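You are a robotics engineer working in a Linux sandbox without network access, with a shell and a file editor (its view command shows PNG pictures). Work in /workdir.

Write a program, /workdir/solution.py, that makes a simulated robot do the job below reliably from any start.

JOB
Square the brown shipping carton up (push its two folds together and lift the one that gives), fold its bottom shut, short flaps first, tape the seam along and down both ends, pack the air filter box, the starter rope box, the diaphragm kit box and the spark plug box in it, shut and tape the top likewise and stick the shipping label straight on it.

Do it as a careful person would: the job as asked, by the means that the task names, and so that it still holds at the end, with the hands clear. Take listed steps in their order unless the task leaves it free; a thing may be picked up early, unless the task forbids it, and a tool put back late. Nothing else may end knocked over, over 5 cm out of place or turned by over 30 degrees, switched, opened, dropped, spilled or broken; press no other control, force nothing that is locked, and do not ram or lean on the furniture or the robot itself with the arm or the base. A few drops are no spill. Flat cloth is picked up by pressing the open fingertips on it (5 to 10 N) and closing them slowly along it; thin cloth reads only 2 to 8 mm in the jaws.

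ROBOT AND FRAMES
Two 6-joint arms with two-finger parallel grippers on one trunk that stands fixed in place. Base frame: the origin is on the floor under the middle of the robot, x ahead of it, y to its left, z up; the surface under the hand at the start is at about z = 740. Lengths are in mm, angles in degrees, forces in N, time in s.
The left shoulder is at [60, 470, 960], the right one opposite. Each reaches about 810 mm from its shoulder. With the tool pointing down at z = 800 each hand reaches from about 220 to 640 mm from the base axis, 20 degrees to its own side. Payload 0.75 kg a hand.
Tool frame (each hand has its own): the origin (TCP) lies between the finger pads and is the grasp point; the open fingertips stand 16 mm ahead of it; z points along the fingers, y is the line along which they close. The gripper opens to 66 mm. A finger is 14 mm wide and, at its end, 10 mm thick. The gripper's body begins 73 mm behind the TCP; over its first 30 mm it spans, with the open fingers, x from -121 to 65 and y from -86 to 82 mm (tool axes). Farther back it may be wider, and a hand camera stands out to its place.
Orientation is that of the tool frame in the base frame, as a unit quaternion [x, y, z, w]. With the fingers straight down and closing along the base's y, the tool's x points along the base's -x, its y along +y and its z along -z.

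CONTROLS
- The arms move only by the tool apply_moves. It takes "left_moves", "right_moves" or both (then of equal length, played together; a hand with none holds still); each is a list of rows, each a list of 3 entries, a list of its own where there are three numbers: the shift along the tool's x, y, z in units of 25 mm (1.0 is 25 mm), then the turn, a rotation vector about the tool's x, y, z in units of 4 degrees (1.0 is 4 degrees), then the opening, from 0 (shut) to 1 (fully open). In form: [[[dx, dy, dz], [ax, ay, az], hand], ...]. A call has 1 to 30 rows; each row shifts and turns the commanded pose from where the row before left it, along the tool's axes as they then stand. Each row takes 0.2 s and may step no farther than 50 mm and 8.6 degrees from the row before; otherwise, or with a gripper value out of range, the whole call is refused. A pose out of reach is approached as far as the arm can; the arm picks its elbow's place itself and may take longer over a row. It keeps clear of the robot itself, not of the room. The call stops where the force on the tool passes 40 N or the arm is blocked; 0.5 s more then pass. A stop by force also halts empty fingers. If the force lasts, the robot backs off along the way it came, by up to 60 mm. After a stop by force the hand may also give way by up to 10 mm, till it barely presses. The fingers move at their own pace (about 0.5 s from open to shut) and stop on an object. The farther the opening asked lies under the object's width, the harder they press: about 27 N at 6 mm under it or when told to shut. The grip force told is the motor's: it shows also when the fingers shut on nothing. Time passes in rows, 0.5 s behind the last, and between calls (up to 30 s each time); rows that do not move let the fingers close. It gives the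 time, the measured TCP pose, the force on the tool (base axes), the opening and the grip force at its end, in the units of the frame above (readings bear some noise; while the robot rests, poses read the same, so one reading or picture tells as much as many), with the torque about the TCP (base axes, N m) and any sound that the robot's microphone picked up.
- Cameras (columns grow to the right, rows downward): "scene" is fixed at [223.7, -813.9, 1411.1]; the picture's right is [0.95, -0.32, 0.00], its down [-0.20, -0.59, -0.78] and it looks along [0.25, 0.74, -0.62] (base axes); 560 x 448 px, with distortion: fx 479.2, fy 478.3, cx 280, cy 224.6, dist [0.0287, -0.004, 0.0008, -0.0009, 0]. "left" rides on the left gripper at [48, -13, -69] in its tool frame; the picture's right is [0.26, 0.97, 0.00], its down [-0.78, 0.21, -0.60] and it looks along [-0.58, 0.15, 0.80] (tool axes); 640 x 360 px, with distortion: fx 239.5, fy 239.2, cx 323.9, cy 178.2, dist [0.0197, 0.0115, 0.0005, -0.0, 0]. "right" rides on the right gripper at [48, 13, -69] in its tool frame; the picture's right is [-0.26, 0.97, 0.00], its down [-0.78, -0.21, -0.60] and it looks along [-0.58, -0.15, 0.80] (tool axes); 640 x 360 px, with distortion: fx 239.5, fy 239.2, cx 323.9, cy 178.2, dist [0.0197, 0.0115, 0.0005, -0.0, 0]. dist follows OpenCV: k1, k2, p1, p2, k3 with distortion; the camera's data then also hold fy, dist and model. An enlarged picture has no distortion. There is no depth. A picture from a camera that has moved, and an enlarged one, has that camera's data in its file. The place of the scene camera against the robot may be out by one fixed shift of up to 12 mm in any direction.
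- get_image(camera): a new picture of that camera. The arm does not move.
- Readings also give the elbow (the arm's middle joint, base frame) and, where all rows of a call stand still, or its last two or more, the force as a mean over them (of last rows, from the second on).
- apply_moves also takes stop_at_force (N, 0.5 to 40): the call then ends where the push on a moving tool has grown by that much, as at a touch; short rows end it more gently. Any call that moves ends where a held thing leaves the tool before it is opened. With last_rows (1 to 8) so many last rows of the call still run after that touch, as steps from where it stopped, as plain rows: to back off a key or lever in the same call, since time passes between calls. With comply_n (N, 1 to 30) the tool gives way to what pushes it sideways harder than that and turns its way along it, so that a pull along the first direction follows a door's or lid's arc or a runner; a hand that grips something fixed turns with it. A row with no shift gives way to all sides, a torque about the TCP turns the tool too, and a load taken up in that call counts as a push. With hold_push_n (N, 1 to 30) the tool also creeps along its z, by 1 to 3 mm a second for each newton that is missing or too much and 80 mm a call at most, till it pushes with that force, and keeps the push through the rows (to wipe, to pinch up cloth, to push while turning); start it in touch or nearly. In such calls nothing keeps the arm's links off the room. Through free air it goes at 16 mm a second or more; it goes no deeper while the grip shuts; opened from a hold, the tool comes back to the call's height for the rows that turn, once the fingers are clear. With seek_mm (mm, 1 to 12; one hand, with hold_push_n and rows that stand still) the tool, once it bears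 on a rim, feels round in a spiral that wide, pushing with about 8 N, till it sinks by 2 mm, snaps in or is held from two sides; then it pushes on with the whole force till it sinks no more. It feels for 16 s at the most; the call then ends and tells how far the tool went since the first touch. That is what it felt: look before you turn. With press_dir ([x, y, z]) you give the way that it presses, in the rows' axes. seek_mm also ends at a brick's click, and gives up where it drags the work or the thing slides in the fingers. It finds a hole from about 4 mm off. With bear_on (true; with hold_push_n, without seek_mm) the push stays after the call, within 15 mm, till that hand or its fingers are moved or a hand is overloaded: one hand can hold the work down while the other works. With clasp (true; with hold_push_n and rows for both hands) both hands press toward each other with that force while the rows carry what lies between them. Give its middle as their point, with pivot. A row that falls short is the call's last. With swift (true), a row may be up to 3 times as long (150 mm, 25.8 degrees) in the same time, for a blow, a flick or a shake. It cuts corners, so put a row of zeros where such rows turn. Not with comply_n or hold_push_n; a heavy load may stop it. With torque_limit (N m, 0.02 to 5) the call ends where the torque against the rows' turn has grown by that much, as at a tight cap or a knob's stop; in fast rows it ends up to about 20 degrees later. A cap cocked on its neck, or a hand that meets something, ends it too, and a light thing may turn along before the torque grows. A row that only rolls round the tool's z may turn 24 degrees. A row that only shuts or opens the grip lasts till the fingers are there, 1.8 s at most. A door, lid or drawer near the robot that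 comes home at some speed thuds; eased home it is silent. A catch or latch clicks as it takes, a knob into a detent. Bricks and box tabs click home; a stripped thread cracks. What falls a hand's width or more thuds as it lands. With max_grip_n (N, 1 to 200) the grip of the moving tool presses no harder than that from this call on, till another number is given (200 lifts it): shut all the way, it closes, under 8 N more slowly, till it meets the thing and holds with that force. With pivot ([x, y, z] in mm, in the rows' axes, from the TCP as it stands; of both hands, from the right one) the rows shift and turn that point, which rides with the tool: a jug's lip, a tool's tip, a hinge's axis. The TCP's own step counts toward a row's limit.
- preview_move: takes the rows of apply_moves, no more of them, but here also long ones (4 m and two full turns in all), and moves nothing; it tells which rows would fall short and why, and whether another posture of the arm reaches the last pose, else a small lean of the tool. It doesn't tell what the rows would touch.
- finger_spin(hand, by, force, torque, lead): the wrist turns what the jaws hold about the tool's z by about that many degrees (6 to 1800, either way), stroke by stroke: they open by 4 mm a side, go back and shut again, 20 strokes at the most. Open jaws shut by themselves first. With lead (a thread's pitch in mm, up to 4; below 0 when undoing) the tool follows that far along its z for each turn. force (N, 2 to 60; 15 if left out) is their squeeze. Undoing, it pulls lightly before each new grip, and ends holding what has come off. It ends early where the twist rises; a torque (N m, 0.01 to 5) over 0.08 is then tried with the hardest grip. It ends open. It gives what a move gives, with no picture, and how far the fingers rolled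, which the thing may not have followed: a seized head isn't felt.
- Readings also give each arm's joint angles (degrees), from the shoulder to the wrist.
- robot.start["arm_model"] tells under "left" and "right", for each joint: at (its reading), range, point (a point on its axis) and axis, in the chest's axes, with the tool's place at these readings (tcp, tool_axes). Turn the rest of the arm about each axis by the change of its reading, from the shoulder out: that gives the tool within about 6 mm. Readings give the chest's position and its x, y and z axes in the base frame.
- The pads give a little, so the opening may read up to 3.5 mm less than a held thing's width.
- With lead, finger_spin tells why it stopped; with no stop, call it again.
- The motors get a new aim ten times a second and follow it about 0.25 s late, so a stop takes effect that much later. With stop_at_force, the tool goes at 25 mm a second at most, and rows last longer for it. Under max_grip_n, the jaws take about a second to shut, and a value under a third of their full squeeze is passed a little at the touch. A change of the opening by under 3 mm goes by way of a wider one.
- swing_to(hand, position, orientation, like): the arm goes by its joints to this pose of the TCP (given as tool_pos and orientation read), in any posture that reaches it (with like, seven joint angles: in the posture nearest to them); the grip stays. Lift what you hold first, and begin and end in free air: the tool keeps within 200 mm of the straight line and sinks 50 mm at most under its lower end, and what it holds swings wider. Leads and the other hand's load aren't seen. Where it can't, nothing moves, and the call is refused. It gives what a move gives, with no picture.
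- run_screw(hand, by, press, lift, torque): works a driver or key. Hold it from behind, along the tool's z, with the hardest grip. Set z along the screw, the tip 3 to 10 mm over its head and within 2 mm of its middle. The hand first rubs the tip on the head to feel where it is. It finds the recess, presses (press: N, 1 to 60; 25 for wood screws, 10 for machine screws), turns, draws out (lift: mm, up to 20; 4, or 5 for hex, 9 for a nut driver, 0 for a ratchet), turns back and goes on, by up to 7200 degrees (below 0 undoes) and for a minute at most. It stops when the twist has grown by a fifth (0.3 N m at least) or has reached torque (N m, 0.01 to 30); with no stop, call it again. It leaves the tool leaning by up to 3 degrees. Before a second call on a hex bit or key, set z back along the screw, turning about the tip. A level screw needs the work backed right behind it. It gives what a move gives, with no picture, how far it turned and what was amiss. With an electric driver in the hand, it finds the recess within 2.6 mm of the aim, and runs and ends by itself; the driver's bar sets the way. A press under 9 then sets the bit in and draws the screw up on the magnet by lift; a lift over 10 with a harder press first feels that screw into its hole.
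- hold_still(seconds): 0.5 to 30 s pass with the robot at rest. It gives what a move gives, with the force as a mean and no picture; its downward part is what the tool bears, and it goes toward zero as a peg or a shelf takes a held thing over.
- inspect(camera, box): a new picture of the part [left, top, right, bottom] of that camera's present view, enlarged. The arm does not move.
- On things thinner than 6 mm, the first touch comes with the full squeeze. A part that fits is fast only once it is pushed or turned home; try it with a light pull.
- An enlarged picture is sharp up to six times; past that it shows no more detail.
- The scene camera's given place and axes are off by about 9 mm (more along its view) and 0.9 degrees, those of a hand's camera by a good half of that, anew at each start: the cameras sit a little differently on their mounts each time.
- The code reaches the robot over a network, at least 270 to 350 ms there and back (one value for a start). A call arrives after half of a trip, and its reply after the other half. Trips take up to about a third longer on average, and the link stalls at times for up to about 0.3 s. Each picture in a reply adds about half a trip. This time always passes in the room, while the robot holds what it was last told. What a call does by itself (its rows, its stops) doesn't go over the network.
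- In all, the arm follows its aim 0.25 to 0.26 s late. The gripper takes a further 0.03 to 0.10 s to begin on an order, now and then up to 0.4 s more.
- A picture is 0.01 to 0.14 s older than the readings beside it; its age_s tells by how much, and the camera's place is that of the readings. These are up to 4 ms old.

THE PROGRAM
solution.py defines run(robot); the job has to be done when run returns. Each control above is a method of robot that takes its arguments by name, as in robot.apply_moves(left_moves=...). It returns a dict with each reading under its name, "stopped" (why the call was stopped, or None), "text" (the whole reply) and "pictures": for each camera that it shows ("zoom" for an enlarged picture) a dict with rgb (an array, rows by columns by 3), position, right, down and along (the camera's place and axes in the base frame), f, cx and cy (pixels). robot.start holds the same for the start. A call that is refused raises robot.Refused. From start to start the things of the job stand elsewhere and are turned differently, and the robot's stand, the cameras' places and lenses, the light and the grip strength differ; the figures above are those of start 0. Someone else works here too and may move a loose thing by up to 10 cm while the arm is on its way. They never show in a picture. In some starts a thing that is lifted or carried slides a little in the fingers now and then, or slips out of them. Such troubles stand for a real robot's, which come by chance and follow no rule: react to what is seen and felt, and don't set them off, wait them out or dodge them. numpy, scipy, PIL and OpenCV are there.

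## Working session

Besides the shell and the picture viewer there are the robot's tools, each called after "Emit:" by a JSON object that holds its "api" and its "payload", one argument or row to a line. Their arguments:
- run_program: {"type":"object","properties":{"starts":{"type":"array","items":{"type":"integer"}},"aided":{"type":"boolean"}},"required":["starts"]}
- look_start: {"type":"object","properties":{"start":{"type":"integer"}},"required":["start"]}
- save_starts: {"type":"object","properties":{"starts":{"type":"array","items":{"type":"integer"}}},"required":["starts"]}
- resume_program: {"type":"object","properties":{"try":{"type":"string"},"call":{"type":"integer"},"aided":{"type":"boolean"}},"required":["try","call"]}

Start 0 reads:
t: 0.0
left_tool_pos: [334.9, 110.6, 1008.7]
left_orientation: [0.002, 1.0, 0.007, -0.005]
left_contact_force: [0.2, -0.4, -0.7]
left_moment: [0.02, -0.04, -0.05]
left_width: 66.0
left_finger_force: 0.0
left_joint angles: [52.6, 19.5, 0.0, 73.3, 0.0, 88.2, 52.3]
left_elbow: [157.1, 344.1, 1220.3]
right_tool_pos: [327.3, -259.4, 1073.7]
right_orientation: [-0.001, 1.0, -0.004, -0.005]
right_contact_force: [-0.7, -0.1, 0.0]
right_moment: [0.01, -0.01, -0.02]
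right_width: 66.0
right_finger_force: 0.1
right_joint angles: [38.2, -3.1, 0.0, 91.1, 0.0, 92.8, 38.0]
right_elbow: [95.8, -442.4, 1263.8]
chest position: [0.0, 0.0, 959.8]
chest axes: [[1.0, 0.0, 0.0], [0.0, 1.0, 0.0], [0.0, 0.0, 1.0]]
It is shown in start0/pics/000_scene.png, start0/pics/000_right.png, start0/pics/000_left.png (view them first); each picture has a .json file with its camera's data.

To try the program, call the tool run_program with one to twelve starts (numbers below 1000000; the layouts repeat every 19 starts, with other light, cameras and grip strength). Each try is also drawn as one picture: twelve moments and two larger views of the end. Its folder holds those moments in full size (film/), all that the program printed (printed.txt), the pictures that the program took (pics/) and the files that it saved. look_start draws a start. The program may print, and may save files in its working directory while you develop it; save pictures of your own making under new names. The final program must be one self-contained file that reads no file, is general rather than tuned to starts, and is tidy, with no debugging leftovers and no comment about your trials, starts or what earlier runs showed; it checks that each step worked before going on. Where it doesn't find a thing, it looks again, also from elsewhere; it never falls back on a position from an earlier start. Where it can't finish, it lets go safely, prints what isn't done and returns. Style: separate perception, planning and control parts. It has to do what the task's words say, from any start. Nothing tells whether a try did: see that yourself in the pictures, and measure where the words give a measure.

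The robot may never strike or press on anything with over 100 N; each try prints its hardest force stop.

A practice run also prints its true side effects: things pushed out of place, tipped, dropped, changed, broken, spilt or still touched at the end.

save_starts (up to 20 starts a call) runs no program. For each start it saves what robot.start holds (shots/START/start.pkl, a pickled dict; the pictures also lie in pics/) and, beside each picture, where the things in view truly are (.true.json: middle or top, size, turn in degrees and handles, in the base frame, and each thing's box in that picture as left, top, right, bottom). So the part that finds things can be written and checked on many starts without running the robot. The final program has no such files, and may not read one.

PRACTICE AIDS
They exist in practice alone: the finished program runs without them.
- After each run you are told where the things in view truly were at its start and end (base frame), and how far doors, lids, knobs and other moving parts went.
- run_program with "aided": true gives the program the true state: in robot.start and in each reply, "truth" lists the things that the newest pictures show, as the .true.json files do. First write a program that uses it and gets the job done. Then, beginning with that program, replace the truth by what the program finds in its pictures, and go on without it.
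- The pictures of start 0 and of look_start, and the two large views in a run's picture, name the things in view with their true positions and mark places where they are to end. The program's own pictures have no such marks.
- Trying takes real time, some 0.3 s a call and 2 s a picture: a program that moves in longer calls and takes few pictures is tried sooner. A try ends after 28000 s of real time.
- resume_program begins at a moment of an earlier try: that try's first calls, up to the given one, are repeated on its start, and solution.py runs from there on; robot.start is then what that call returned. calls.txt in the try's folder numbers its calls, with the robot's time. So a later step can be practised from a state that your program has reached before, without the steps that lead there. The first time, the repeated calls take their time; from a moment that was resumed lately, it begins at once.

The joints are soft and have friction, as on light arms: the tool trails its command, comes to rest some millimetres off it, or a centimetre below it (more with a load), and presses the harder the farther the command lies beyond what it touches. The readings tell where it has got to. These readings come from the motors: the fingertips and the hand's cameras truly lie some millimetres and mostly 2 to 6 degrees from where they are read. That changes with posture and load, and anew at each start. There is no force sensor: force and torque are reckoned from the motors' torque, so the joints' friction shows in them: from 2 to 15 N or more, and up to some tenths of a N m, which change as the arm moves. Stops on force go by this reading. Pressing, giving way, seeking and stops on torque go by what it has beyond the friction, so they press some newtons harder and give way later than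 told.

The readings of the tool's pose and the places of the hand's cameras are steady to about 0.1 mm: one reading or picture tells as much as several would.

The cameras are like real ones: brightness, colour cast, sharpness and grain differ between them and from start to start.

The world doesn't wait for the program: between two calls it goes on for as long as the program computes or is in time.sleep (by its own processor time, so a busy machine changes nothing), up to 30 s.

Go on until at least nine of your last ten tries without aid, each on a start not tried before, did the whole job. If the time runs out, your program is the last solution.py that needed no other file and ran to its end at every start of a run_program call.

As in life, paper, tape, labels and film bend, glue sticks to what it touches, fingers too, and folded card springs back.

```bash
cd /workdir; ls -laR . | head -50; cat start0/pics/*.json; nproc; free -g; python3 -V
```

```text
.:
total 16
drwxr-xr-x  4 agent agent 4096 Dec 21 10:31 .
drwxr-xr-x 22 root  root  4096 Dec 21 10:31 ..
drwxr-xr-x  2 agent agent 4096 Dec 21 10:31 pics
drwxr-xr-x  3 agent agent 4096 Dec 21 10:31 start0

./pics:
total 8
drwxr-xr-x 2 agent agent 4096 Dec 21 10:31 .
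drwxr-xr-x 4 agent agent 4096 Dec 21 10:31 ..

./start0:
total 12
drwxr-xr-x 3 agent agent 4096 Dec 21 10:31 .
drwxr-xr-x 4 agent agent 4096 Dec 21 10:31 ..
drwxr-xr-x 2 agent agent 4096 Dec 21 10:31 pics

./start0/pics:
total 988
drwxr-xr-x 2 agent agent   4096 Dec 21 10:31 .
drwxr-xr-x 3 agent agent   4096 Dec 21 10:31 ..
-rw-r--r-- 1 agent agent    268 Jan  1  1970 000_left.json
-rw-r--r-- 1 agent agent 292318 Jan  1  1970 000_left.png
-rw-r--r-- 1 agent agent    272 Jan  1  1970 000_right.json
-rw-r--r-- 1 agent agent 313927 Jan  1  1970 000_right.png
-rw-r--r-- 1 agent agent    275 Jan  1  1970 000_scene.json
-rw-r--r-- 1 agent agent 379150 Jan  1  1970 000_scene.png
{"position": [287.3, 96.8, 1078.8], "right": [-0.2524, 0.9675, 0.016], "down": [0.7827, 0.1944, 0.5912], "along": [0.5689, 0.1617, -0.8064], "f": 239.5, "cx": 323.9, "cy": 178.2, "fy": 239.2, "dist": [0.0197, 0.0115, 0.0005, -0.0, 0], "model": "radial", "age_s": 0.12}{"position": [279.7, -246.0, 1144.9], "right": [0.2528, 0.9675, -0.0105], "down": [0.783, -0.1982, 0.5896], "along": [0.5683, -0.1573, -0.8076], "f": 239.5, "cx": 323.9, "cy": 178.2, "fy": 239.2, "dist": [0.0197, 0.0115, 0.0005, -0.0, 0], "model": "radial", "age_s": 0.11}{"position": [223.7, -813.9, 1411.1], "right": [0.9478, -0.3188, 0.0], "down": [-0.1986, -0.5903, -0.7824], "along": [0.2495, 0.7416, -0.6228], "f": 479.2, "cx": 280.0, "cy": 224.6, "fy": 478.3, "dist": [0.0287, -0.004, 0.0008, -0.0009, 0], "model": "radial", "age_s": 0.115}2
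               total        used        free      shared  buff/cache   available
Mem:               3           0           3           0           0           3
Swap:              0           0           0
Python 3.13.15
```

View /workdir/start0/pics/000_scene.png

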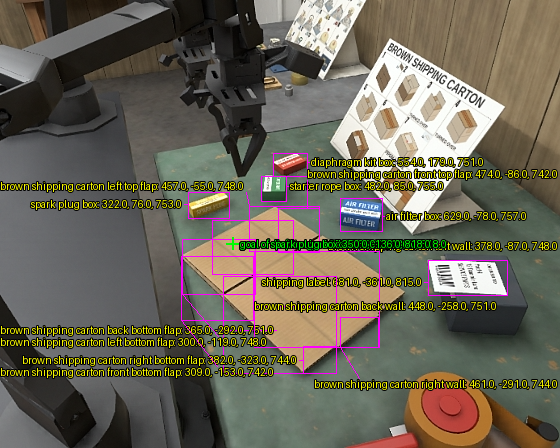

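View /workdir/start0/pics/000_left.png

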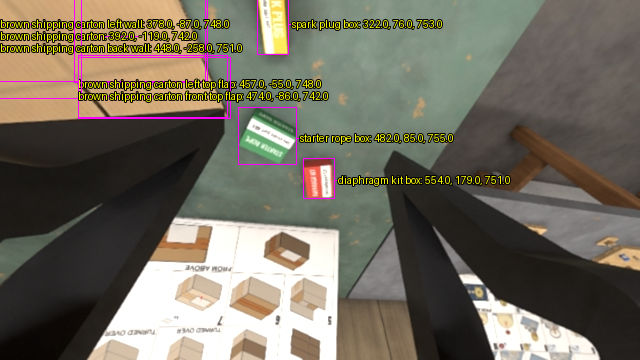

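View /workdir/start0/pics/000_right.png

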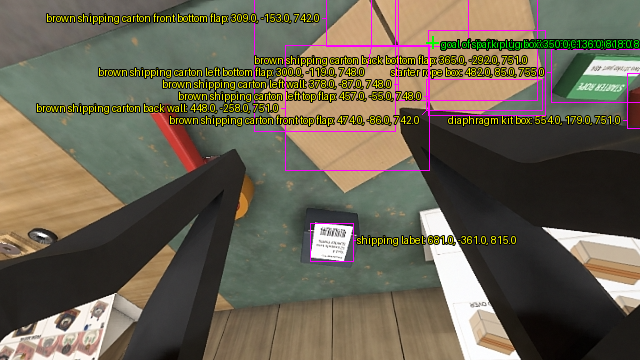

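Emit:
{"api": "save_starts", "payload": {
  "starts": [0,1,2,3,4,5,6,7,8,9,10,11,12,13,14,15,16,17,18]
}}

```text
shots/0: start.pkl, pics/000_scene.true.json, pics/000_right.true.json, pics/000_left.true.json
shots/1: start.pkl, pics/000_scene.true.json, pics/000_right.true.json, pics/000_left.true.json
shots/2: start.pkl, pics/000_scene.true.json, pics/000_right.true.json, pics/000_left.true.json
shots/3: start.pkl, pics/000_scene.true.json, pics/000_right.true.json, pics/000_left.true.json
shots/4: start.pkl, pics/000_scene.true.json, pics/000_right.true.json, pics/000_left.true.json
shots/5: start.pkl, pics/000_scene.true.json, pics/000_right.true.json, pics/000_left.true.json
shots/6: start.pkl, pics/000_scene.true.json, pics/000_right.true.json, pics/000_left.true.json
shots/7: start.pkl, pics/000_scene.true.json, pics/000_right.true.json, pics/000_left.true.json
shots/8: start.pkl, pics/000_scene.true.json, pics/000_right.true.json, pics/000_left.true.json
shots/9: start.pkl, pics/000_scene.true.json, pics/000_right.true.json, pics/000_left.true.json
shots/10: start.pkl, pics/000_scene.true.json, pics/000_right.true.json, pics/000_left.true.json
shots/11: start.pkl, pics/000_scene.true.json, pics/000_right.true.json, pics/000_left.true.json
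shots/12: start.pkl, pics/000_scene.true.json, pics/000_right.true.json, pics/000_left.true.json
shots/13: start.pkl, pics/000_scene.true.json, pics/000_right.true.json, pics/000_left.true.json
shots/14: start.pkl, pics/000_scene.true.json, pics/000_right.true.json, pics/000_left.true.json
shots/15: start.pkl, pics/000_scene.true.json, pics/000_right.true.json, pics/000_left.true.json
shots/16: start.pkl, pics/000_scene.true.json, pics/000_right.true.json, pics/000_left.true.json
shots/17: start.pkl, pics/000_scene.true.json, pics/000_right.true.json, pics/000_left.true.json
shots/18: start.pkl, pics/000_scene.true.json, pics/000_right.true.json, pics/000_left.true.json
```

Emit:
{"api": "look_start", "payload": {
  "start": 1
}}

```text
t: 0.0
left_tool_pos: [378.9, 319.1, 1026.5]
left_orientation: [0.001, 1.0, 0.003, -0.006]
left_contact_force: [0.2, 0.2, 0.1]
left_moment: [0.01, -0.01, -0.02]
left_width: 66.1
left_finger_force: 0.1
left_joint angles: [25.4, -0.4, 0.0, 96.9, 0.0, 84.3, 25.2]
left_elbow: [111.4, 443.5, 1259.4]
right_tool_pos: [351.5, -24.6, 1026.6]
right_orientation: [-0.002, 1.0, -0.008, -0.004]
right_contact_force: [1.0, 1.4, 0.4]
right_moment: [0.0, 0.02, -0.02]
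right_width: 66.1
right_finger_force: 0.0
right_joint angles: [56.8, 43.5, 0.0, 29.1, 0.0, 108.5, 56.5]
right_elbow: [196.1, -262.0, 1135.4]
chest position: [-0.1, 0.1, 960.0]
chest axes: [[1.0, 0.0, 0.0], [0.0, 1.0, 0.0], [0.0, 0.0, 1.0]]
pictures: runs/002_start1/pics/000_scene.png, runs/002_start1/pics/000_right.png, runs/002_start1/pics/000_left.png
```

```bash
cd /workdir; ls shots/0 shots/0/pics; cat shots/0/pics/000_scene.true.json | python3 -m json.tool --compact; echo; python3 -c "
import pickle
s=pickle.load(open('shots/0/start.pkl','rb'))
for k,v in s.items():
    if k=='pictures':
        for c,p in v.items(): print(c,{a:(b if a!='rgb' else b.shape) for a,b in p.items()})
    else: print(k,':',v)
"
```

```text
shots/0:
pics
start.pkl

shots/0/pics:
000_left.json
000_left.png
000_left.true.json
000_right.json
000_right.png
000_right.true.json
000_scene.json
000_scene.png
000_scene.true.json
{"time_s":0.0,"things":[{"name":"brown shipping carton","centre":[392.0,-119.0,742.0],"size":[220.0,101.0,4.0],"yaw":-68.0,"tilt":0,"foot_top_z":[740.0,743.0]},{"name":"air filter box","centre":[629.0,-78.0,757.0],"size":[84.0,56.0,34.0],"yaw":-34.0,"tilt":0,"foot_top_z":[740.0,774.0],"box":[340,198,382,231]},{"name":"brown shipping carton inside","top":[350.0,-136.0,818.0],"size":[208.0,138.0],"yaw":-68.0},{"name":"starter rope box","centre":[482.0,85.0,755.0],"size":[66.0,54.0,30.0],"yaw":-110.0,"tilt":0,"foot_top_z":[740.0,770.0],"box":[261,176,286,201]},{"name":"diaphragm kit box","centre":[554.0,179.0,751.0],"size":[72.0,48.0,22.0],"yaw":-163.0,"tilt":0,"foot_top_z":[740.0,762.0],"box":[273,153,307,176]},{"name":"spark plug box","centre":[322.0,76.0,753.0],"size":[88.0,26.0,26.0],"yaw":12.0,"tilt":0,"foot_top_z":[740.0,766.0],"box":[188,192,229,218]},{"name":"shipping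 label","centre":[681.0,-361.0,815.0],"size":[76.0,114.0,0.0],"yaw":-113.0,"tilt":0,"foot_top_z":[814.0,816.0],"box":[428,260,507,295]},{"name":"brown shipping carton back bottom flap","centre":[365.0,-292.0,751.0],"handles":[[351.0,-336.0,751.0]],"moves":"turns","axis":[0.37,-0.93,0.0],"pivot":[401.0,-277.0,751.0],"now":0.0,"shut_open":[90.0,0.0],"box":[223,276,336,373]},{"name":"brown shipping carton left wall","centre":[378.0,-87.0,748.0],"moves":"turns","axis":[-0.93,-0.37,0.0],"pivot":[407.0,-156.0,749.0],"now":2.0,"shut_open":[90.0,0.0],"box":[212,220,293,274]},{"name":"brown shipping carton left top flap","centre":[457.0,-55.0,748.0],"handles":[[485.0,-44.0,748.0]],"moves":"turns","axis":[-0.37,0.93,-0.03],"pivot":[422.0,-69.0,748.0],"now":0.0,"shut_open":[90.0,0.0],"box":[249,206,319,251]},{"name":"brown shipping carton right bottom flap","centre":[382.0,-323.0,744.0],"handles":[[346.0,-312.0,744.0]],"moves":"turns","axis":[-0.37,0.93,-0.03],"pivot":[418.0,-308.0,744.0],"now":-0.0,"shut_open":[90.0,0.0],"box":[303,346,336,373]},{"name":"brown shipping carton back wall","centre":[448.0,-258.0,751.0],"moves":"turns","axis":[-0.93,-0.37,0.0],"pivot":[489.0,-360.0,749.0],"now":178.0,"shut_open":[90.0,0.0],"box":[254,251,379,347]},{"name":"brown shipping carton left bottom flap","centre":[300.0,-119.0,748.0],"handles":[[281.0,-152.0,749.0]],"moves":"turns","axis":[0.37,-0.93,0.03],"pivot":[335.0,-104.0,748.0],"now":0.0,"shut_open":[90.0,0.0],"box":[182,239,255,294]},{"name":"brown shipping carton front bottom flap","centre":[309.0,-153.0,742.0],"handles":[[268.0,-131.0,742.0]],"moves":"turns","axis":[-0.37,0.93,0.0],"pivot":[345.0,-138.0,742.0],"now":0.0,"shut_open":[90.0,0.0],"box":[181,256,253,320]},{"name":"brown shipping carton right wall","centre":[461.0,-291.0,744.0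],"moves":"turns","axis":[-0.93,-0.37,0.0],"pivot":[433.0,-221.0,743.0],"now":2.0,"shut_open":[90.0,0.0],"box":[340,317,378,347]},{"name":"brown shipping carton front top flap","centre":[474.0,-86.0,742.0],"handles":[[502.0,-75.0,742.0]],"moves":"turns","axis":[0.37,-0.93,0.0],"pivot":[439.0,-100.0,742.0],"now":0.0,"shut_open":[90.0,0.0],"box":[278,208,319,252]}]}

stopped : None
text : t: 0.0
left_tool_pos: [334.9, 110.6, 1008.7]
left_orientation: [0.002, 1.0, 0.007, -0.005]
left_contact_force: [0.2, -0.4, -0.7]
left_moment: [0.02, -0.04, -0.05]
left_width: 66.0
left_finger_force: 0.0
left_joint angles: [52.6, 19.5, 0.0, 73.3, 0.0, 88.2, 52.3]
left_elbow: [157.1, 344.1, 1220.3]
right_tool_pos: [327.3, -259.4, 1073.7]
right_orientation: [-0.001, 1.0, -0.004, -0.005]
right_contact_force: [-0.7, -0.1, 0.0]
right_moment: [0.01, -0.01, -0.02]
right_width: 66.0
right_finger_force: 0.1
right_joint angles: [38.2, -3.1, 0.0, 91.1, 0.0, 92.8, 38.0]
right_elbow: [95.8, -442.4, 1263.8]
chest position: [0.0, 0.0, 959.8]
chest axes: [[1.0, 0.0, 0.0], [0.0, 1.0, 0.0], [0.0, 0.0, 1.0]]
t : 0.0
left_tool_pos : [334.9, 110.6, 1008.7]
left_orientation : [0.002, 1.0, 0.007, -0.005]
left_contact_force : [0.2, -0.4, -0.7]
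left_moment : [0.02, -0.04, -0.05]
left_width : 66.0
left_finger_force : 0.0
left_joint angles : [52.6, 19.5, 0.0, 73.3, 0.0, 88.2, 52.3]
left_elbow : [157.1, 344.1, 1220.3]
right_tool_pos : [327.3, -259.4, 1073.7]
right_orientation : [-0.001, 1.0, -0.004, -0.005]
right_contact_force : [-0.7, -0.1, 0.0]
right_moment : [0.01, -0.01, -0.02]
right_width : 66.0
right_finger_force : 0.1
right_joint angles : [38.2, -3.1, 0.0, 91.1, 0.0, 92.8, 38.0]
right_elbow : [95.8, -442.4, 1263.8]
chest position : [0.0, 0.0, 959.8]
chest axes : [[1.0, 0.0, 0.0], [0.0, 1.0, 0.0], [0.0, 0.0, 1.0]]
scene {'position': array([ 223.7, -813.9, 1411.1]), 'right': array([ 0.9478, -0.3188,  0.    ]), 'down': array([-0.1986, -0.5903, -0.7824]), 'along': array([ 0.2495,  0.7416, -0.6228]), 'f': 479.2, 'cx': 280.0, 'cy': 224.6, 'fy': 478.3, 'dist': array([ 0.0287, -0.004 ,  0.0008, -0.0009,  0.    ]), 'model': 'radial', 'age_s': 0.115, 'rgb': (448, 560, 3)}
right {'position': array([ 279.7, -246. , 1144.9]), 'right': array([ 0.2528,  0.9675, -0.0105]), 'down': array([ 0.783 , -0.1982,  0.5896]), 'along': array([ 0.5683, -0.1573, -0.8076]), 'f': 239.5, 'cx': 323.9, 'cy': 178.2, 'fy': 239.2, 'dist': array([ 0.0197,  0.0115,  0.0005, -0.    ,  0.    ]), 'model': 'radial', 'age_s': 0.11, 'rgb': (360, 640, 3)}
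left {'position': array([ 287.3,   96.8, 1078.8]), 'right': array([-0.2524,  0.9675,  0.016 ]), 'down': array([0.7827, 0.1944, 0.5912]), 'along': array([ 0.5689,  0.1617, -0.8064]), 'f': 239.5, 'cx': 323.9, 'cy': 178.2, 'fy': 239.2, 'dist': array([ 0.0197,  0.0115,  0.0005, -0.    ,  0.    ]), 'model': 'radial', 'age_s': 0.12, 'rgb': (360, 640, 3)}
arm_model : {'left': {'at': [52.6, 19.51, 0.0, 73.25, 0.02, 88.22, 52.34], 'range': [[-175.0, 175.0], [-104.0, 70.0], [0.0, 0.0], [2.0, 178.0], [-175.0, 175.0], [-105.0, 126.0], [-175.0, 175.0]], 'point': [[60.0, 470.0, -48.0], [60.0, 470.0, 0.0], [60.0, 470.0, 0.0], [154.9, 345.8, 262.9], [276.3, 187.1, 253.2], [336.9, 107.7, 248.4], [335.8, 109.2, 143.7]], 'axis': [[0.0, 0.0, -1.0], [0.7944, 0.6073, 0.0], [0.0, 0.0, 0.0], [0.7944, 0.6073, 0.0], [-0.6066, 0.7935, 0.0482], [0.7944, 0.6073, -0.0003], [0.0107, -0.0135, 0.9999]], 'slides': [False, False, False, False, False, False, False], 'tcp': [334.9, 110.4, 48.7], 'tool_axes': [[-0.9999, 0.0037, 0.0099], [0.0038, 0.9999, 0.0134], [-0.0099, 0.0135, -0.9999]]}, 'right': {'at': [38.23, -3.09, 0.0, 91.09, 0.04, 92.81, 38.04], 'range': [[-175.0, 175.0], [-104.0, 70.0], [0.0, 0.0], [2.0, 178.0], [-175.0, 175.0], [-105.0, 126.0], [-175.0, 175.0]], 'point': [[60.0, -470.0, -48.1], [60.0, -470.0, 0.0], [60.0, -470.0, 0.0], [94.0, -443.2, 302.8], [251.0, -319.5, 309.8], [329.5, -257.7, 313.2], [328.3, -258.5, 208.5]], 'axis': [[0.0, 0.0, 1.0], [-0.6188, 0.7855, 0.0], [0.0, 0.0, 0.0], [-0.6188, 0.7855, 0.0], [0.7851, 0.6184, 0.0349], [-0.6188, 0.7855, 0.0006], [-0.0115, -0.0083, -0.9999]], 'slides': [False, False, False, False, False, False, False], 'tcp': [327.3, -259.3, 113.5], 'tool_axes': [[-0.9999, -0.0026, 0.0108], [-0.0027, 1.0, -0.0082], [-0.0107, -0.0083, -0.9999]]}}
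```

View /workdir/runs/002_start1/pics/000_scene.png

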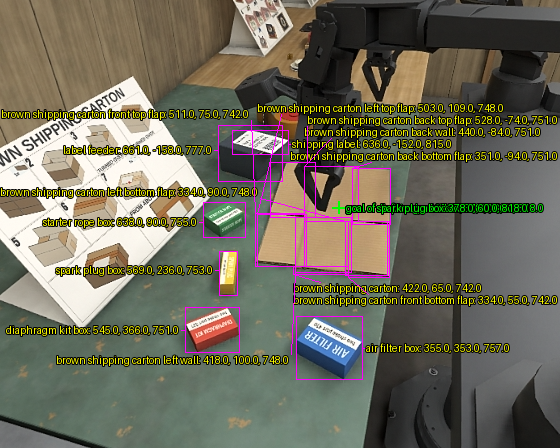

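```bash
cd /workdir; mkdir -p tools v; cat > tools/mont.py <<'E'
import sys, numpy as np
from PIL import Image, ImageDraw
def mont(ims, cols, out, labels=None, scale=1.0):
    ims=[Image.fromarray(i) if isinstance(i,np.ndarray) else (Image.open(i).convert('RGB') if isinstance(i,str) else i) for i in ims]
    if scale!=1: ims=[i.resize((int(i.width*scale),int(i.height*scale)),Image.LANCZOS) for i in ims]
    w=max(i.width for i in ims);h=max(i.height for i in ims)
    rows=(len(ims)+cols-1)//cols
    M=Image.new('RGB',(w*cols,h*rows))
    d=ImageDraw.Draw(M)
    for k,i in enumerate(ims):
        M.paste(i,((k%cols)*w,(k//cols)*h))
        if labels: d.text(((k%cols)*w+3,(k//cols)*h+3),str(labels[k]),fill=(255,255,0))
    M.save(out)
if __name__=='__main__':
    mont(sys.argv[4:],int(sys.argv[2]),sys.argv[1],[a.split('/')[-1] for a in sys.argv[4:]],float(sys.argv[3]))
E
python3 -c "
import sys;sys.path.insert(0,'tools')
from mont import mont
import pickle
S=[pickle.load(open(f'shots/{i}/start.pkl','rb')) for i in range(19)]
mont([s['pictures']['scene']['rgb'] for s in S[:9]],3,'v/a.png',range(9))
mont([s['pictures']['scene']['rgb'] for s in S[9:]],3,'v/b.png',range(9,19))
import json
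for i in range(19):
    T={}
    for c in ['scene','left','right']:
        for t in json.load(open(f'shots/{i}/pics/000_{c}.true.json'))['things']: T[t['name']]=t
    print(i,S[i]['pictures']['scene']['position'],S[i]['left_tool_pos'],S[i]['right_tool_pos'],S[i]['arm_model']['left']['point'][1])
    for n,t in T.items():
        if 'flap' in n or 'wall' in n: continue
        print('    ',n,{k:v for k,v in t.items() if k not in('name','box')})
"
```

```text
0 [ 223.7 -813.9 1411.1] [334.9, 110.6, 1008.7] [327.3, -259.4, 1073.7] [60.0, 470.0, 0.0]
     brown shipping carton {'centre': [392.0, -119.0, 742.0], 'size': [220.0, 101.0, 4.0], 'yaw': -68.0, 'tilt': 0, 'foot_top_z': [740.0, 743.0]}
     air filter box {'centre': [629.0, -78.0, 757.0], 'size': [84.0, 56.0, 34.0], 'yaw': -34.0, 'tilt': 0, 'foot_top_z': [740.0, 774.0]}
     brown shipping carton inside {'top': [350.0, -136.0, 818.0], 'size': [208.0, 138.0], 'yaw': -68.0}
     starter rope box {'centre': [482.0, 85.0, 755.0], 'size': [66.0, 54.0, 30.0], 'yaw': -110.0, 'tilt': 0, 'foot_top_z': [740.0, 770.0]}
     diaphragm kit box {'centre': [554.0, 179.0, 751.0], 'size': [72.0, 48.0, 22.0], 'yaw': -163.0, 'tilt': 0, 'foot_top_z': [740.0, 762.0]}
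     spark plug box {'centre': [322.0, 76.0, 753.0], 'size': [88.0, 26.0, 26.0], 'yaw': 12.0, 'tilt': 0, 'foot_top_z': [740.0, 766.0]}
     shipping label {'centre': [681.0, -361.0, 815.0], 'size': [76.0, 114.0, 0.0], 'yaw': -113.0, 'tilt': 0, 'foot_top_z': [814.0, 816.0]}
1 [ 277.9  808.4 1360. ] [378.9, 319.1, 1026.5] [351.5, -24.6, 1026.6] [60.0, 470.0, 0.0]
     brown shipping carton {'centre': [422.0, 65.0, 742.0], 'size': [220.0, 101.0, 4.0], 'yaw': -83.0, 'tilt': 0, 'foot_top_z': [740.0, 743.0]}
     air filter box {'centre': [355.0, 353.0, 757.0], 'size': [84.0, 56.0, 34.0], 'yaw': -18.0, 'tilt': 0, 'foot_top_z': [740.0, 774.0]}
     brown shipping carton inside {'top': [378.0, 60.0, 818.0], 'size': [208.0, 138.0], 'yaw': -83.0}
     starter rope box {'centre': [638.0, 90.0, 755.0], 'size': [66.0, 54.0, 30.0], 'yaw': -119.0, 'tilt': 0, 'foot_top_z': [740.0, 770.0]}
     diaphragm kit box {'centre': [545.0, 366.0, 751.0], 'size': [72.0, 48.0, 22.0], 'yaw': 44.0, 'tilt': 0, 'foot_top_z': [740.0, 762.0]}
     spark plug box {'centre': [569.0, 236.0, 753.0], 'size': [88.0, 26.0, 26.0], 'yaw': 107.0, 'tilt': 0, 'foot_top_z': [740.0, 766.0]}
     shipping label {'centre': [636.0, -152.0, 815.0], 'size': [76.0, 114.0, 0.0], 'yaw': -104.0, 'tilt': 0, 'foot_top_z': [814.0, 816.0]}
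     label feeder {'centre': [661.0, -158.0, 777.0], 'size': [120.0, 118.0, 75.0], 'yaw': -104.0, 'tilt': 0, 'foot_top_z': [740.0, 815.0]}
2 [ 128.6 -545.1 1480.1] [320.4, 147.5, 1020.3] [275.0, -86.1, 1064.1] [60.0, 470.0, 0.0]
     brown shipping carton {'centre': [403.0, -22.0, 742.0], 'size': [220.0, 101.0, 4.0], 'yaw': -111.0, 'tilt': 0, 'foot_top_z': [740.0, 743.0]}
     air filter box {'centre': [307.0, 298.0, 757.0], 'size': [84.0, 56.0, 34.0], 'yaw': 37.0, 'tilt': 0, 'foot_top_z': [740.0, 774.0]}
     brown shipping carton inside {'top': [362.0, -6.0, 818.0], 'size': [208.0, 138.0], 'yaw': -111.0}
     starter rope box {'centre': [542.0, 251.0, 755.0], 'size': [66.0, 54.0, 30.0], 'yaw': 91.0, 'tilt': 0, 'foot_top_z': [740.0, 770.0]}
     diaphragm kit box {'centre': [619.0, 77.0, 751.0], 'size': [72.0, 48.0, 22.0], 'yaw': 90.0, 'tilt': 0, 'foot_top_z': [740.0, 762.0]}
     spark plug box {'centre': [429.0, 226.0, 753.0], 'size': [88.0, 26.0, 26.0], 'yaw': 176.0, 'tilt': 0, 'foot_top_z': [740.0, 766.0]}
     shipping label {'centre': [604.0, -196.0, 815.0], 'size': [76.0, 114.0, 0.0], 'yaw': -105.0, 'tilt': 0, 'foot_top_z': [814.0, 816.0]}
3 [-173.5  907.  2107.3] [328.5, 129.2, 1021.5] [316.9, -155.7, 1038.8] [60.0, 470.0, 0.0]
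     brown shipping carton {'centre': [317.0, -72.0, 742.0], 'size': [220.0, 101.0, 4.0], 'yaw': -107.0, 'tilt': 0, 'foot_top_z': [740.0, 743.0]}
     air filter box {'centre': [346.0, 281.0, 757.0], 'size': [84.0, 56.0, 34.0], 'yaw': -125.0, 'tilt': 0, 'foot_top_z': [740.0, 774.0]}
     brown shipping carton inside {'top': [274.0, -58.0, 818.0], 'size': [208.0, 138.0], 'yaw': -107.0}
     starter rope box {'centre': [387.0, 149.0, 755.0], 'size': [66.0, 54.0, 30.0], 'yaw': -76.0, 'tilt': 0, 'foot_top_z': [740.0, 770.0]}
     diaphragm kit box {'centre': [494.0, 47.0, 751.0], 'size': [72.0, 48.0, 22.0], 'yaw': -125.0, 'tilt': 0, 'foot_top_z': [740.0, 762.0]}
     spark plug box {'centre': [497.0, 154.0, 753.0], 'size': [88.0, 26.0, 26.0], 'yaw': 115.0, 'tilt': 0, 'foot_top_z': [740.0, 766.0]}
     shipping label {'centre': [515.0, -258.0, 815.0], 'size': [76.0, 114.0, 0.0], 'yaw': -99.0, 'tilt': 0, 'foot_top_z': [814.0, 816.0]}
     label feeder {'centre': [540.0, -262.0, 777.0], 'size': [120.0, 118.0, 75.0], 'yaw': -99.0, 'tilt': 0, 'foot_top_z': [740.0, 815.0]}
4 [ 107.1 -786.4 1695.1] [316.0, 157.2, 1030.0] [326.6, -716.5, 1049.4] [60.0, 470.0, 0.0]
     brown shipping carton {'centre': [405.0, -45.0, 742.0], 'size': [220.0, 101.0, 4.0], 'yaw': -90.0, 'tilt': 0, 'foot_top_z': [740.0, 743.0]}
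     air filter box {'centre': [497.0, 237.0, 757.0], 'size': [84.0, 56.0, 34.0], 'yaw': -8.0, 'tilt': 0, 'foot_top_z': [740.0, 774.0]}
     brown shipping carton inside {'top': [360.0, -45.0, 818.0], 'size': [208.0, 138.0], 'yaw': -90.0}
     starter rope box {'centre': [595.0, -95.0, 755.0], 'size': [66.0, 54.0, 30.0], 'yaw': 134.0, 'tilt': 0, 'foot_top_z': [740.0, 770.0]}
     diaphragm kit box {'centre': [326.0, 189.0, 751.0], 'size': [72.0, 48.0, 22.0], 'yaw': 74.0, 'tilt': 0, 'foot_top_z': [740.0, 762.0]}
     spark plug box {'centre': [634.0, 227.0, 753.0], 'size': [88.0, 26.0, 26.0], 'yaw': 100.0, 'tilt': 0, 'foot_top_z': [740.0, 766.0]}
     shipping label {'centre': [605.0, -270.0, 815.0], 'size': [76.0, 114.0, 0.0], 'yaw': -90.0, 'tilt': 0, 'foot_top_z': [814.0, 816.0]}
     red tape gun {'centre': [449.0, -446.0, 769.0], 'size': [307.0, 125.0, 58.0], 'yaw': 10.0, 'tilt': 0, 'foot_top_z': [740.0, 798.0], 'handles': [[360.0, -479.0, 769.0]]}
5 [ -11.1 1027.4 1538.8] [407.7, 365.9, 987.7] [281.7, -58.5, 948.9] [60.0, 470.0, 0.0]
     brown shipping carton {'centre': [456.0, 62.0, 742.0], 'size': [220.0, 101.0, 4.0], 'yaw': -103.0, 'tilt': 0, 'foot_top_z': [740.0, 743.0]}
     air filter box {'centre': [373.0, 304.0, 757.0], 'size': [84.0, 56.0, 34.0], 'yaw': -90.0, 'tilt': 0, 'foot_top_z': [740.0, 774.0]}
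     brown shipping carton inside {'top': [413.0, 73.0, 818.0], 'size': [208.0, 138.0], 'yaw': -103.0}
     starter rope box {'centre': [640.0, 379.0, 755.0], 'size': [66.0, 54.0, 30.0], 'yaw': 172.0, 'tilt': 0, 'foot_top_z': [740.0, 770.0]}
     diaphragm kit box {'centre': [629.0, 203.0, 751.0], 'size': [72.0, 48.0, 22.0], 'yaw': 103.0, 'tilt': 0, 'foot_top_z': [740.0, 762.0]}
     spark plug box {'centre': [522.0, 315.0, 753.0], 'size': [88.0, 26.0, 26.0], 'yaw': -43.0, 'tilt': 0, 'foot_top_z': [740.0, 766.0]}
     shipping label {'centre': [677.0, -168.0, 815.0], 'size': [76.0, 114.0, 0.0], 'yaw': -98.0, 'tilt': 0, 'foot_top_z': [814.0, 816.0]}
     red tape gun {'centre': [498.0, -377.0, 769.0], 'size': [307.0, 125.0, 58.0], 'yaw': -5.0, 'tilt': 0, 'foot_top_z': [740.0, 798.0], 'handles': [[403.0, -386.0, 769.0]]}
6 [ 186.  -673.5 1385. ] [270.0, 102.9, 1063.4] [321.6, -145.2, 1049.6] [60.0, 470.0, 0.0]
     brown shipping carton {'centre': [405.0, -45.0, 742.0], 'size': [220.0, 101.0, 4.0], 'yaw': -90.0, 'tilt': 0, 'foot_top_z': [740.0, 743.0]}
     air filter box {'centre': [415.0, 241.0, 757.0], 'size': [84.0, 56.0, 34.0], 'yaw': 110.0, 'tilt': 0, 'foot_top_z': [740.0, 774.0]}
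     brown shipping carton inside {'top': [360.0, -45.0, 818.0], 'size': [208.0, 138.0], 'yaw': -90.0}
     starter rope box {'centre': [485.0, 111.0, 755.0], 'size': [66.0, 54.0, 30.0], 'yaw': 97.0, 'tilt': 0, 'foot_top_z': [740.0, 770.0]}
     diaphragm kit box {'centre': [604.0, -34.0, 751.0], 'size': [72.0, 48.0, 22.0], 'yaw': -61.0, 'tilt': 0, 'foot_top_z': [740.0, 762.0]}
     spark plug box {'centre': [398.0, 123.0, 753.0], 'size': [88.0, 26.0, 26.0], 'yaw': 84.0, 'tilt': 0, 'foot_top_z': [740.0, 766.0]}
     shipping label {'centre': [605.0, -270.0, 815.0], 'size': [76.0, 114.0, 0.0], 'yaw': -90.0, 'tilt': 0, 'foot_top_z': [814.0, 816.0]}
7 [ 325.2  651.9 1529.5] [385.2, 159.8, 980.2] [339.8, -93.0, 986.3] [60.0, 470.0, 0.0]
     brown shipping carton {'centre': [342.0, -30.0, 742.0], 'size': [220.0, 101.0, 4.0], 'yaw': -81.0, 'tilt': 0, 'foot_top_z': [740.0, 743.0]}
     air filter box {'centre': [465.0, 228.0, 757.0], 'size': [84.0, 56.0, 34.0], 'yaw': -132.0, 'tilt': 0, 'foot_top_z': [740.0, 774.0]}
     brown shipping carton inside {'top': [297.0, -37.0, 818.0], 'size': [208.0, 138.0], 'yaw': -81.0}
     starter rope box {'centre': [545.0, -1.0, 755.0], 'size': [66.0, 54.0, 30.0], 'yaw': -74.0, 'tilt': 0, 'foot_top_z': [740.0, 770.0]}
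     diaphragm kit box {'centre': [619.0, 268.0, 751.0], 'size': [72.0, 48.0, 22.0], 'yaw': -46.0, 'tilt': 0, 'foot_top_z': [740.0, 762.0]}
     spark plug box {'centre': [346.0, 195.0, 753.0], 'size': [88.0, 26.0, 26.0], 'yaw': -108.0, 'tilt': 0, 'foot_top_z': [740.0, 766.0]}
     shipping label {'centre': [704.0, -245.0, 815.0], 'size': [76.0, 114.0, 0.0], 'yaw': -88.0, 'tilt': 0, 'foot_top_z': [814.0, 816.0]}
8 [ 237.7  847.1 1338.5] [346.2, 344.4, 1041.2] [288.1, -15.6, 1063.7] [60.0, 470.0, 0.0]
     brown shipping carton {'centre': [397.0, 66.0, 742.0], 'size': [220.0, 101.0, 4.0], 'yaw': -101.0, 'tilt': 0, 'foot_top_z': [740.0, 743.0]}
     air filter box {'centre': [406.0, 409.0, 757.0], 'size': [84.0, 56.0, 34.0], 'yaw': -109.0, 'tilt': 0, 'foot_top_z': [740.0, 774.0]}
     brown shipping carton inside {'top': [353.0, 75.0, 818.0], 'size': [208.0, 138.0], 'yaw': -101.0}
     starter rope box {'centre': [542.0, 394.0, 755.0], 'size': [66.0, 54.0, 30.0], 'yaw': -162.0, 'tilt': 0, 'foot_top_z': [740.0, 770.0]}
     diaphragm kit box {'centre': [489.0, 263.0, 751.0], 'size': [72.0, 48.0, 22.0], 'yaw': -54.0, 'tilt': 0, 'foot_top_z': [740.0, 762.0]}
     spark plug box {'centre': [590.0, 161.0, 753.0], 'size': [88.0, 26.0, 26.0], 'yaw': -87.0, 'tilt': 0, 'foot_top_z': [740.0, 766.0]}
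     shipping label {'centre': [599.0, -103.0, 815.0], 'size': [76.0, 114.0, 0.0], 'yaw': -100.0, 'tilt': 0, 'foot_top_z': [814.0, 816.0]}
     red tape gun {'centre': [449.0, -273.0, 769.0], 'size': [307.0, 125.0, 58.0], 'yaw': -6.0, 'tilt': 0, 'foot_top_z': [740.0, 798.0], 'handles': [[354.0, -281.0, 769.0]]}
9 [ 182.3 -962.2 1544.8] [371.3, 191.1, 1003.7] [416.7, -765.7, 982.4] [60.0, 470.0, 0.0]
     brown shipping carton {'centre': [443.0, 7.0, 742.0], 'size': [220.0, 101.0, 4.0], 'yaw': -95.0, 'tilt': 0, 'foot_top_z': [740.0, 743.0]}
     air filter box {'centre': [364.0, 311.0, 757.0], 'size': [84.0, 56.0, 34.0], 'yaw': 65.0, 'tilt': 0, 'foot_top_z': [740.0, 774.0]}
     brown shipping carton inside {'top': [398.0, 11.0, 818.0], 'size': [208.0, 138.0], 'yaw': -95.0}
     starter rope box {'centre': [639.0, -85.0, 755.0], 'size': [66.0, 54.0, 30.0], 'yaw': 177.0, 'tilt': 0, 'foot_top_z': [740.0, 770.0]}
     diaphragm kit box {'centre': [417.0, 197.0, 751.0], 'size': [72.0, 48.0, 22.0], 'yaw': 171.0, 'tilt': 0, 'foot_top_z': [740.0, 762.0]}
     spark plug box {'centre': [650.0, 86.0, 753.0], 'size': [88.0, 26.0, 26.0], 'yaw': -91.0, 'tilt': 0, 'foot_top_z': [740.0, 766.0]}
     shipping label {'centre': [698.0, -257.0, 815.0], 'size': [76.0, 114.0, 0.0], 'yaw': -82.0, 'tilt': 0, 'foot_top_z': [814.0, 816.0]}
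     rope pulley {'centre': [670.0, -970.0, 753.0], 'size': [84.0, 84.0, 26.0], 'yaw': -65.0, 'tilt': 0, 'foot_top_z': [740.0, 766.0]}
     shim board {'centre': [560.0, -1095.0, 749.0], 'size': [72.0, 72.0, 18.0], 'yaw': -90.0, 'tilt': 0, 'foot_top_z': [740.0, 758.0]}
10 [ 322.4 -652.8 1400.3] [387.9, 338.3, 1039.2] [287.5, -23.7, 1039.6] [60.0, 470.0, 0.0]
     air filter box {'centre': [360.0, 219.0, 757.0], 'size': [84.0, 56.0, 34.0], 'yaw': 149.0, 'tilt': 0, 'foot_top_z': [740.0, 774.0]}
     brown shipping carton inside {'top': [296.0, 26.0, 818.0], 'size': [208.0, 138.0], 'yaw': -76.0}
     starter rope box {'centre': [500.0, 190.0, 755.0], 'size': [66.0, 54.0, 30.0], 'yaw': -170.0, 'tilt': 0, 'foot_top_z': [740.0, 770.0]}
     diaphragm kit box {'centre': [505.0, 385.0, 751.0], 'size': [72.0, 48.0, 22.0], 'yaw': -174.0, 'tilt': 0, 'foot_top_z': [740.0, 762.0]}
     spark plug box {'centre': [365.0, 326.0, 753.0], 'size': [88.0, 26.0, 26.0], 'yaw': -133.0, 'tilt': 0, 'foot_top_z': [740.0, 766.0]}
     shipping label {'centre': [659.0, -174.0, 815.0], 'size': [76.0, 114.0, 0.0], 'yaw': -88.0, 'tilt': 0, 'foot_top_z': [814.0, 816.0]}
11 [ 186.8 -498.  1433.3] [342.6, 239.3, 1017.2] [288.2, -15.1, 1063.1] [60.0, 470.0, 0.0]
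     brown shipping carton {'centre': [455.0, 105.0, 742.0], 'size': [220.0, 101.0, 4.0], 'yaw': -90.0, 'tilt': 0, 'foot_top_z': [740.0, 743.0]}
     air filter box {'centre': [335.0, 287.0, 757.0], 'size': [84.0, 56.0, 34.0], 'yaw': -143.0, 'tilt': 0, 'foot_top_z': [740.0, 774.0]}
     brown shipping carton inside {'top': [410.0, 105.0, 818.0], 'size': [208.0, 138.0], 'yaw': -90.0}
     starter rope box {'centre': [623.0, 320.0, 755.0], 'size': [66.0, 54.0, 30.0], 'yaw': -5.0, 'tilt': 0, 'foot_top_z': [740.0, 770.0]}
     diaphragm kit box {'centre': [668.0, 229.0, 751.0], 'size': [72.0, 48.0, 22.0], 'yaw': 139.0, 'tilt': 0, 'foot_top_z': [740.0, 762.0]}
     spark plug box {'centre': [524.0, 281.0, 753.0], 'size': [88.0, 26.0, 26.0], 'yaw': 153.0, 'tilt': 0, 'foot_top_z': [740.0, 766.0]}
     shipping label {'centre': [655.0, -120.0, 815.0], 'size': [76.0, 114.0, 0.0], 'yaw': -90.0, 'tilt': 0, 'foot_top_z': [814.0, 816.0]}
12 [ 354.8  648.7 1567.9] [359.7, 212.3, 1046.4] [276.9, -80.6, 1052.7] [60.0, 470.0, 0.0]
     brown shipping carton {'centre': [433.0, 41.0, 742.0], 'size': [220.0, 101.0, 4.0], 'yaw': -75.0, 'tilt': 0, 'foot_top_z': [740.0, 743.0]}
     air filter box {'centre': [440.0, 348.0, 757.0], 'size': [84.0, 56.0, 34.0], 'yaw': -24.0, 'tilt': 0, 'foot_top_z': [740.0, 774.0]}
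     brown shipping carton inside {'top': [390.0, 29.0, 818.0], 'size': [208.0, 138.0], 'yaw': -75.0}
     starter rope box {'centre': [327.0, 259.0, 755.0], 'size': [66.0, 54.0, 30.0], 'yaw': -180.0, 'tilt': 0, 'foot_top_z': [740.0, 770.0]}
     diaphragm kit box {'centre': [585.0, 293.0, 751.0], 'size': [72.0, 48.0, 22.0], 'yaw': 22.0, 'tilt': 0, 'foot_top_z': [740.0, 762.0]}
     spark plug box {'centre': [628.0, 107.0, 753.0], 'size': [88.0, 26.0, 26.0], 'yaw': -39.0, 'tilt': 0, 'foot_top_z': [740.0, 766.0]}
     shipping label {'centre': [652.0, -165.0, 815.0], 'size': [76.0, 114.0, 0.0], 'yaw': -97.0, 'tilt': 0, 'foot_top_z': [814.0, 816.0]}
13 [ 239.5 -528.1 1445. ] [357.2, 216.2, 977.2] [284.1, -48.9, 949.1] [60.0, 470.0, 0.0]
     brown shipping carton {'centre': [455.0, 55.0, 742.0], 'size': [220.0, 101.0, 4.0], 'yaw': -90.0, 'tilt': 0, 'foot_top_z': [740.0, 743.0]}
     air filter box {'centre': [340.0, 256.0, 757.0], 'size': [84.0, 56.0, 34.0], 'yaw': -120.0, 'tilt': 0, 'foot_top_z': [740.0, 774.0]}
     brown shipping carton inside {'top': [410.0, 55.0, 818.0], 'size': [208.0, 138.0], 'yaw': -90.0}
     starter rope box {'centre': [633.0, 324.0, 755.0], 'size': [66.0, 54.0, 30.0], 'yaw': -93.0, 'tilt': 0, 'foot_top_z': [740.0, 770.0]}
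     diaphragm kit box {'centre': [670.0, 168.0, 751.0], 'size': [72.0, 48.0, 22.0], 'yaw': -117.0, 'tilt': 0, 'foot_top_z': [740.0, 762.0]}
     spark plug box {'centre': [460.0, 255.0, 753.0], 'size': [88.0, 26.0, 26.0], 'yaw': -94.0, 'tilt': 0, 'foot_top_z': [740.0, 766.0]}
     shipping label {'centre': [655.0, -170.0, 815.0], 'size': [76.0, 114.0, 0.0], 'yaw': -90.0, 'tilt': 0, 'foot_top_z': [814.0, 816.0]}
14 [  98.8 1060.5 1496.2] [434.1, 332.1, 1023.5] [340.8, -88.6, 992.7] [60.0, 470.0, 0.0]
     brown shipping carton {'centre': [405.0, 55.0, 742.0], 'size': [220.0, 101.0, 4.0], 'yaw': -90.0, 'tilt': 0, 'foot_top_z': [740.0, 743.0]}
     air filter box {'centre': [289.0, 320.0, 757.0], 'size': [84.0, 56.0, 34.0], 'yaw': -90.0, 'tilt': 0, 'foot_top_z': [740.0, 774.0]}
     brown shipping carton inside {'top': [360.0, 55.0, 818.0], 'size': [208.0, 138.0], 'yaw': -90.0}
     starter rope box {'centre': [523.0, 217.0, 755.0], 'size': [66.0, 54.0, 30.0], 'yaw': -177.0, 'tilt': 0, 'foot_top_z': [740.0, 770.0]}
     diaphragm kit box {'centre': [615.0, 103.0, 751.0], 'size': [72.0, 48.0, 22.0], 'yaw': -94.0, 'tilt': 0, 'foot_top_z': [740.0, 762.0]}
     spark plug box {'centre': [427.0, 308.0, 753.0], 'size': [88.0, 26.0, 26.0], 'yaw': 22.0, 'tilt': 0, 'foot_top_z': [740.0, 766.0]}
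     shipping label {'centre': [605.0, -170.0, 815.0], 'size': [76.0, 114.0, 0.0], 'yaw': -90.0, 'tilt': 0, 'foot_top_z': [814.0, 816.0]}
     red tape gun {'centre': [449.0, -346.0, 769.0], 'size': [307.0, 125.0, 58.0], 'yaw': 10.0, 'tilt': 0, 'foot_top_z': [740.0, 798.0], 'handles': [[360.0, -379.0, 769.0]]}
15 [  53.3  718.5 1366.9] [358.9, 213.2, 1033.4] [281.9, -60.4, 1056.2] [60.0, 470.0, 0.0]
     brown shipping carton {'centre': [405.0, 55.0, 742.0], 'size': [220.0, 101.0, 4.0], 'yaw': -90.0, 'tilt': 0, 'foot_top_z': [740.0, 743.0]}
     air filter box {'centre': [526.0, 354.0, 757.0], 'size': [84.0, 56.0, 34.0], 'yaw': -155.0, 'tilt': 0, 'foot_top_z': [740.0, 774.0]}
     brown shipping carton inside {'top': [360.0, 55.0, 818.0], 'size': [208.0, 138.0], 'yaw': -90.0}
     starter rope box {'centre': [584.0, 65.0, 755.0], 'size': [66.0, 54.0, 30.0], 'yaw': -19.0, 'tilt': 0, 'foot_top_z': [740.0, 770.0]}
     diaphragm kit box {'centre': [620.0, 243.0, 751.0], 'size': [72.0, 48.0, 22.0], 'yaw': -47.0, 'tilt': 0, 'foot_top_z': [740.0, 762.0]}
     spark plug box {'centre': [307.0, 214.0, 753.0], 'size': [88.0, 26.0, 26.0], 'yaw': 87.0, 'tilt': 0, 'foot_top_z': [740.0, 766.0]}
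     shipping label {'centre': [605.0, -170.0, 815.0], 'size': [76.0, 114.0, 0.0], 'yaw': -90.0, 'tilt': 0, 'foot_top_z': [814.0, 816.0]}
     red tape gun {'centre': [449.0, -346.0, 769.0], 'size': [307.0, 125.0, 58.0], 'yaw': 10.0, 'tilt': 0, 'foot_top_z': [740.0, 798.0], 'handles': [[360.0, -379.0, 769.0]]}
16 [ 178.1  927.8 1587.8] [326.9, 133.4, 988.5] [325.1, -136.0, 1039.9] [60.0, 470.0, 0.0]
     brown shipping carton {'centre': [426.0, -78.0, 742.0], 'size': [220.0, 101.0, 4.0], 'yaw': -102.0, 'tilt': 0, 'foot_top_z': [740.0, 743.0]}
     air filter box {'centre': [387.0, 201.0, 757.0], 'size': [84.0, 56.0, 34.0], 'yaw': -144.0, 'tilt': 0, 'foot_top_z': [740.0, 774.0]}
     brown shipping carton inside {'top': [382.0, -69.0, 818.0], 'size': [208.0, 138.0], 'yaw': -102.0}
     starter rope box {'centre': [609.0, 53.0, 755.0], 'size': [66.0, 54.0, 30.0], 'yaw': -149.0, 'tilt': 0, 'foot_top_z': [740.0, 770.0]}
     diaphragm kit box {'centre': [517.0, 151.0, 751.0], 'size': [72.0, 48.0, 22.0], 'yaw': 56.0, 'tilt': 0, 'foot_top_z': [740.0, 762.0]}
     spark plug box {'centre': [369.0, 94.0, 753.0], 'size': [88.0, 26.0, 26.0], 'yaw': 150.0, 'tilt': 0, 'foot_top_z': [740.0, 766.0]}
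     shipping label {'centre': [669.0, -263.0, 815.0], 'size': [76.0, 114.0, 0.0], 'yaw': -91.0, 'tilt': 0, 'foot_top_z': [814.0, 816.0]}
17 [-435.5 -714.7 1528.5] [338.7, 98.6, 984.4] [415.4, -324.5, 1042.0] [60.0, 470.0, 0.0]
     brown shipping carton {'centre': [421.0, -128.0, 742.0], 'size': [220.0, 101.0, 4.0], 'yaw': -74.0, 'tilt': 0, 'foot_top_z': [740.0, 743.0]}
     air filter box {'centre': [334.0, 171.0, 757.0], 'size': [84.0, 56.0, 34.0], 'yaw': -40.0, 'tilt': 0, 'foot_top_z': [740.0, 774.0]}
     brown shipping carton inside {'top': [379.0, -140.0, 818.0], 'size': [208.0, 138.0], 'yaw': -74.0}
     starter rope box {'centre': [472.0, 82.0, 755.0], 'size': [66.0, 54.0, 30.0], 'yaw': 52.0, 'tilt': 0, 'foot_top_z': [740.0, 770.0]}
     diaphragm kit box {'centre': [569.0, 110.0, 751.0], 'size': [72.0, 48.0, 22.0], 'yaw': -71.0, 'tilt': 0, 'foot_top_z': [740.0, 762.0]}
     spark plug box {'centre': [610.0, -111.0, 753.0], 'size': [88.0, 26.0, 26.0], 'yaw': -47.0, 'tilt': 0, 'foot_top_z': [740.0, 766.0]}
     shipping label {'centre': [640.0, -308.0, 815.0], 'size': [76.0, 114.0, 0.0], 'yaw': -83.0, 'tilt': 0, 'foot_top_z': [814.0, 816.0]}
     red tape gun {'centre': [475.0, -530.0, 769.0], 'size': [307.0, 125.0, 58.0], 'yaw': 27.0, 'tilt': 0, 'foot_top_z': [740.0, 798.0], 'handles': [[399.0, -587.0, 769.0]]}
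18 [ 233.7  742.6 1294.9] [408.6, 331.6, 1077.0] [280.0, -68.0, 1050.5] [60.0, 470.0, 0.0]
     brown shipping carton {'centre': [451.0, 21.0, 742.0], 'size': [220.0, 101.0, 4.0], 'yaw': -99.0, 'tilt': 0, 'foot_top_z': [740.0, 743.0]}
     air filter box {'centre': [346.0, 216.0, 757.0], 'size': [84.0, 56.0, 34.0], 'yaw': -115.0, 'tilt': 0, 'foot_top_z': [740.0, 774.0]}
     brown shipping carton inside {'top': [406.0, 28.0, 818.0], 'size': [208.0, 138.0], 'yaw': -99.0}
     starter rope box {'centre': [669.0, 200.0, 755.0], 'size': [66.0, 54.0, 30.0], 'yaw': 125.0, 'tilt': 0, 'foot_top_z': [740.0, 770.0]}
     diaphragm kit box {'centre': [513.0, 352.0, 751.0], 'size': [72.0, 48.0, 22.0], 'yaw': -66.0, 'tilt': 0, 'foot_top_z': [740.0, 762.0]}
     spark plug box {'centre': [459.0, 191.0, 753.0], 'size': [88.0, 26.0, 26.0], 'yaw': 6.0, 'tilt': 0, 'foot_top_z': [740.0, 766.0]}
     shipping label {'centre': [663.0, -138.0, 815.0], 'size': [76.0, 114.0, 0.0], 'yaw': -91.0, 'tilt': 0, 'foot_top_z': [814.0, 816.0]}
```

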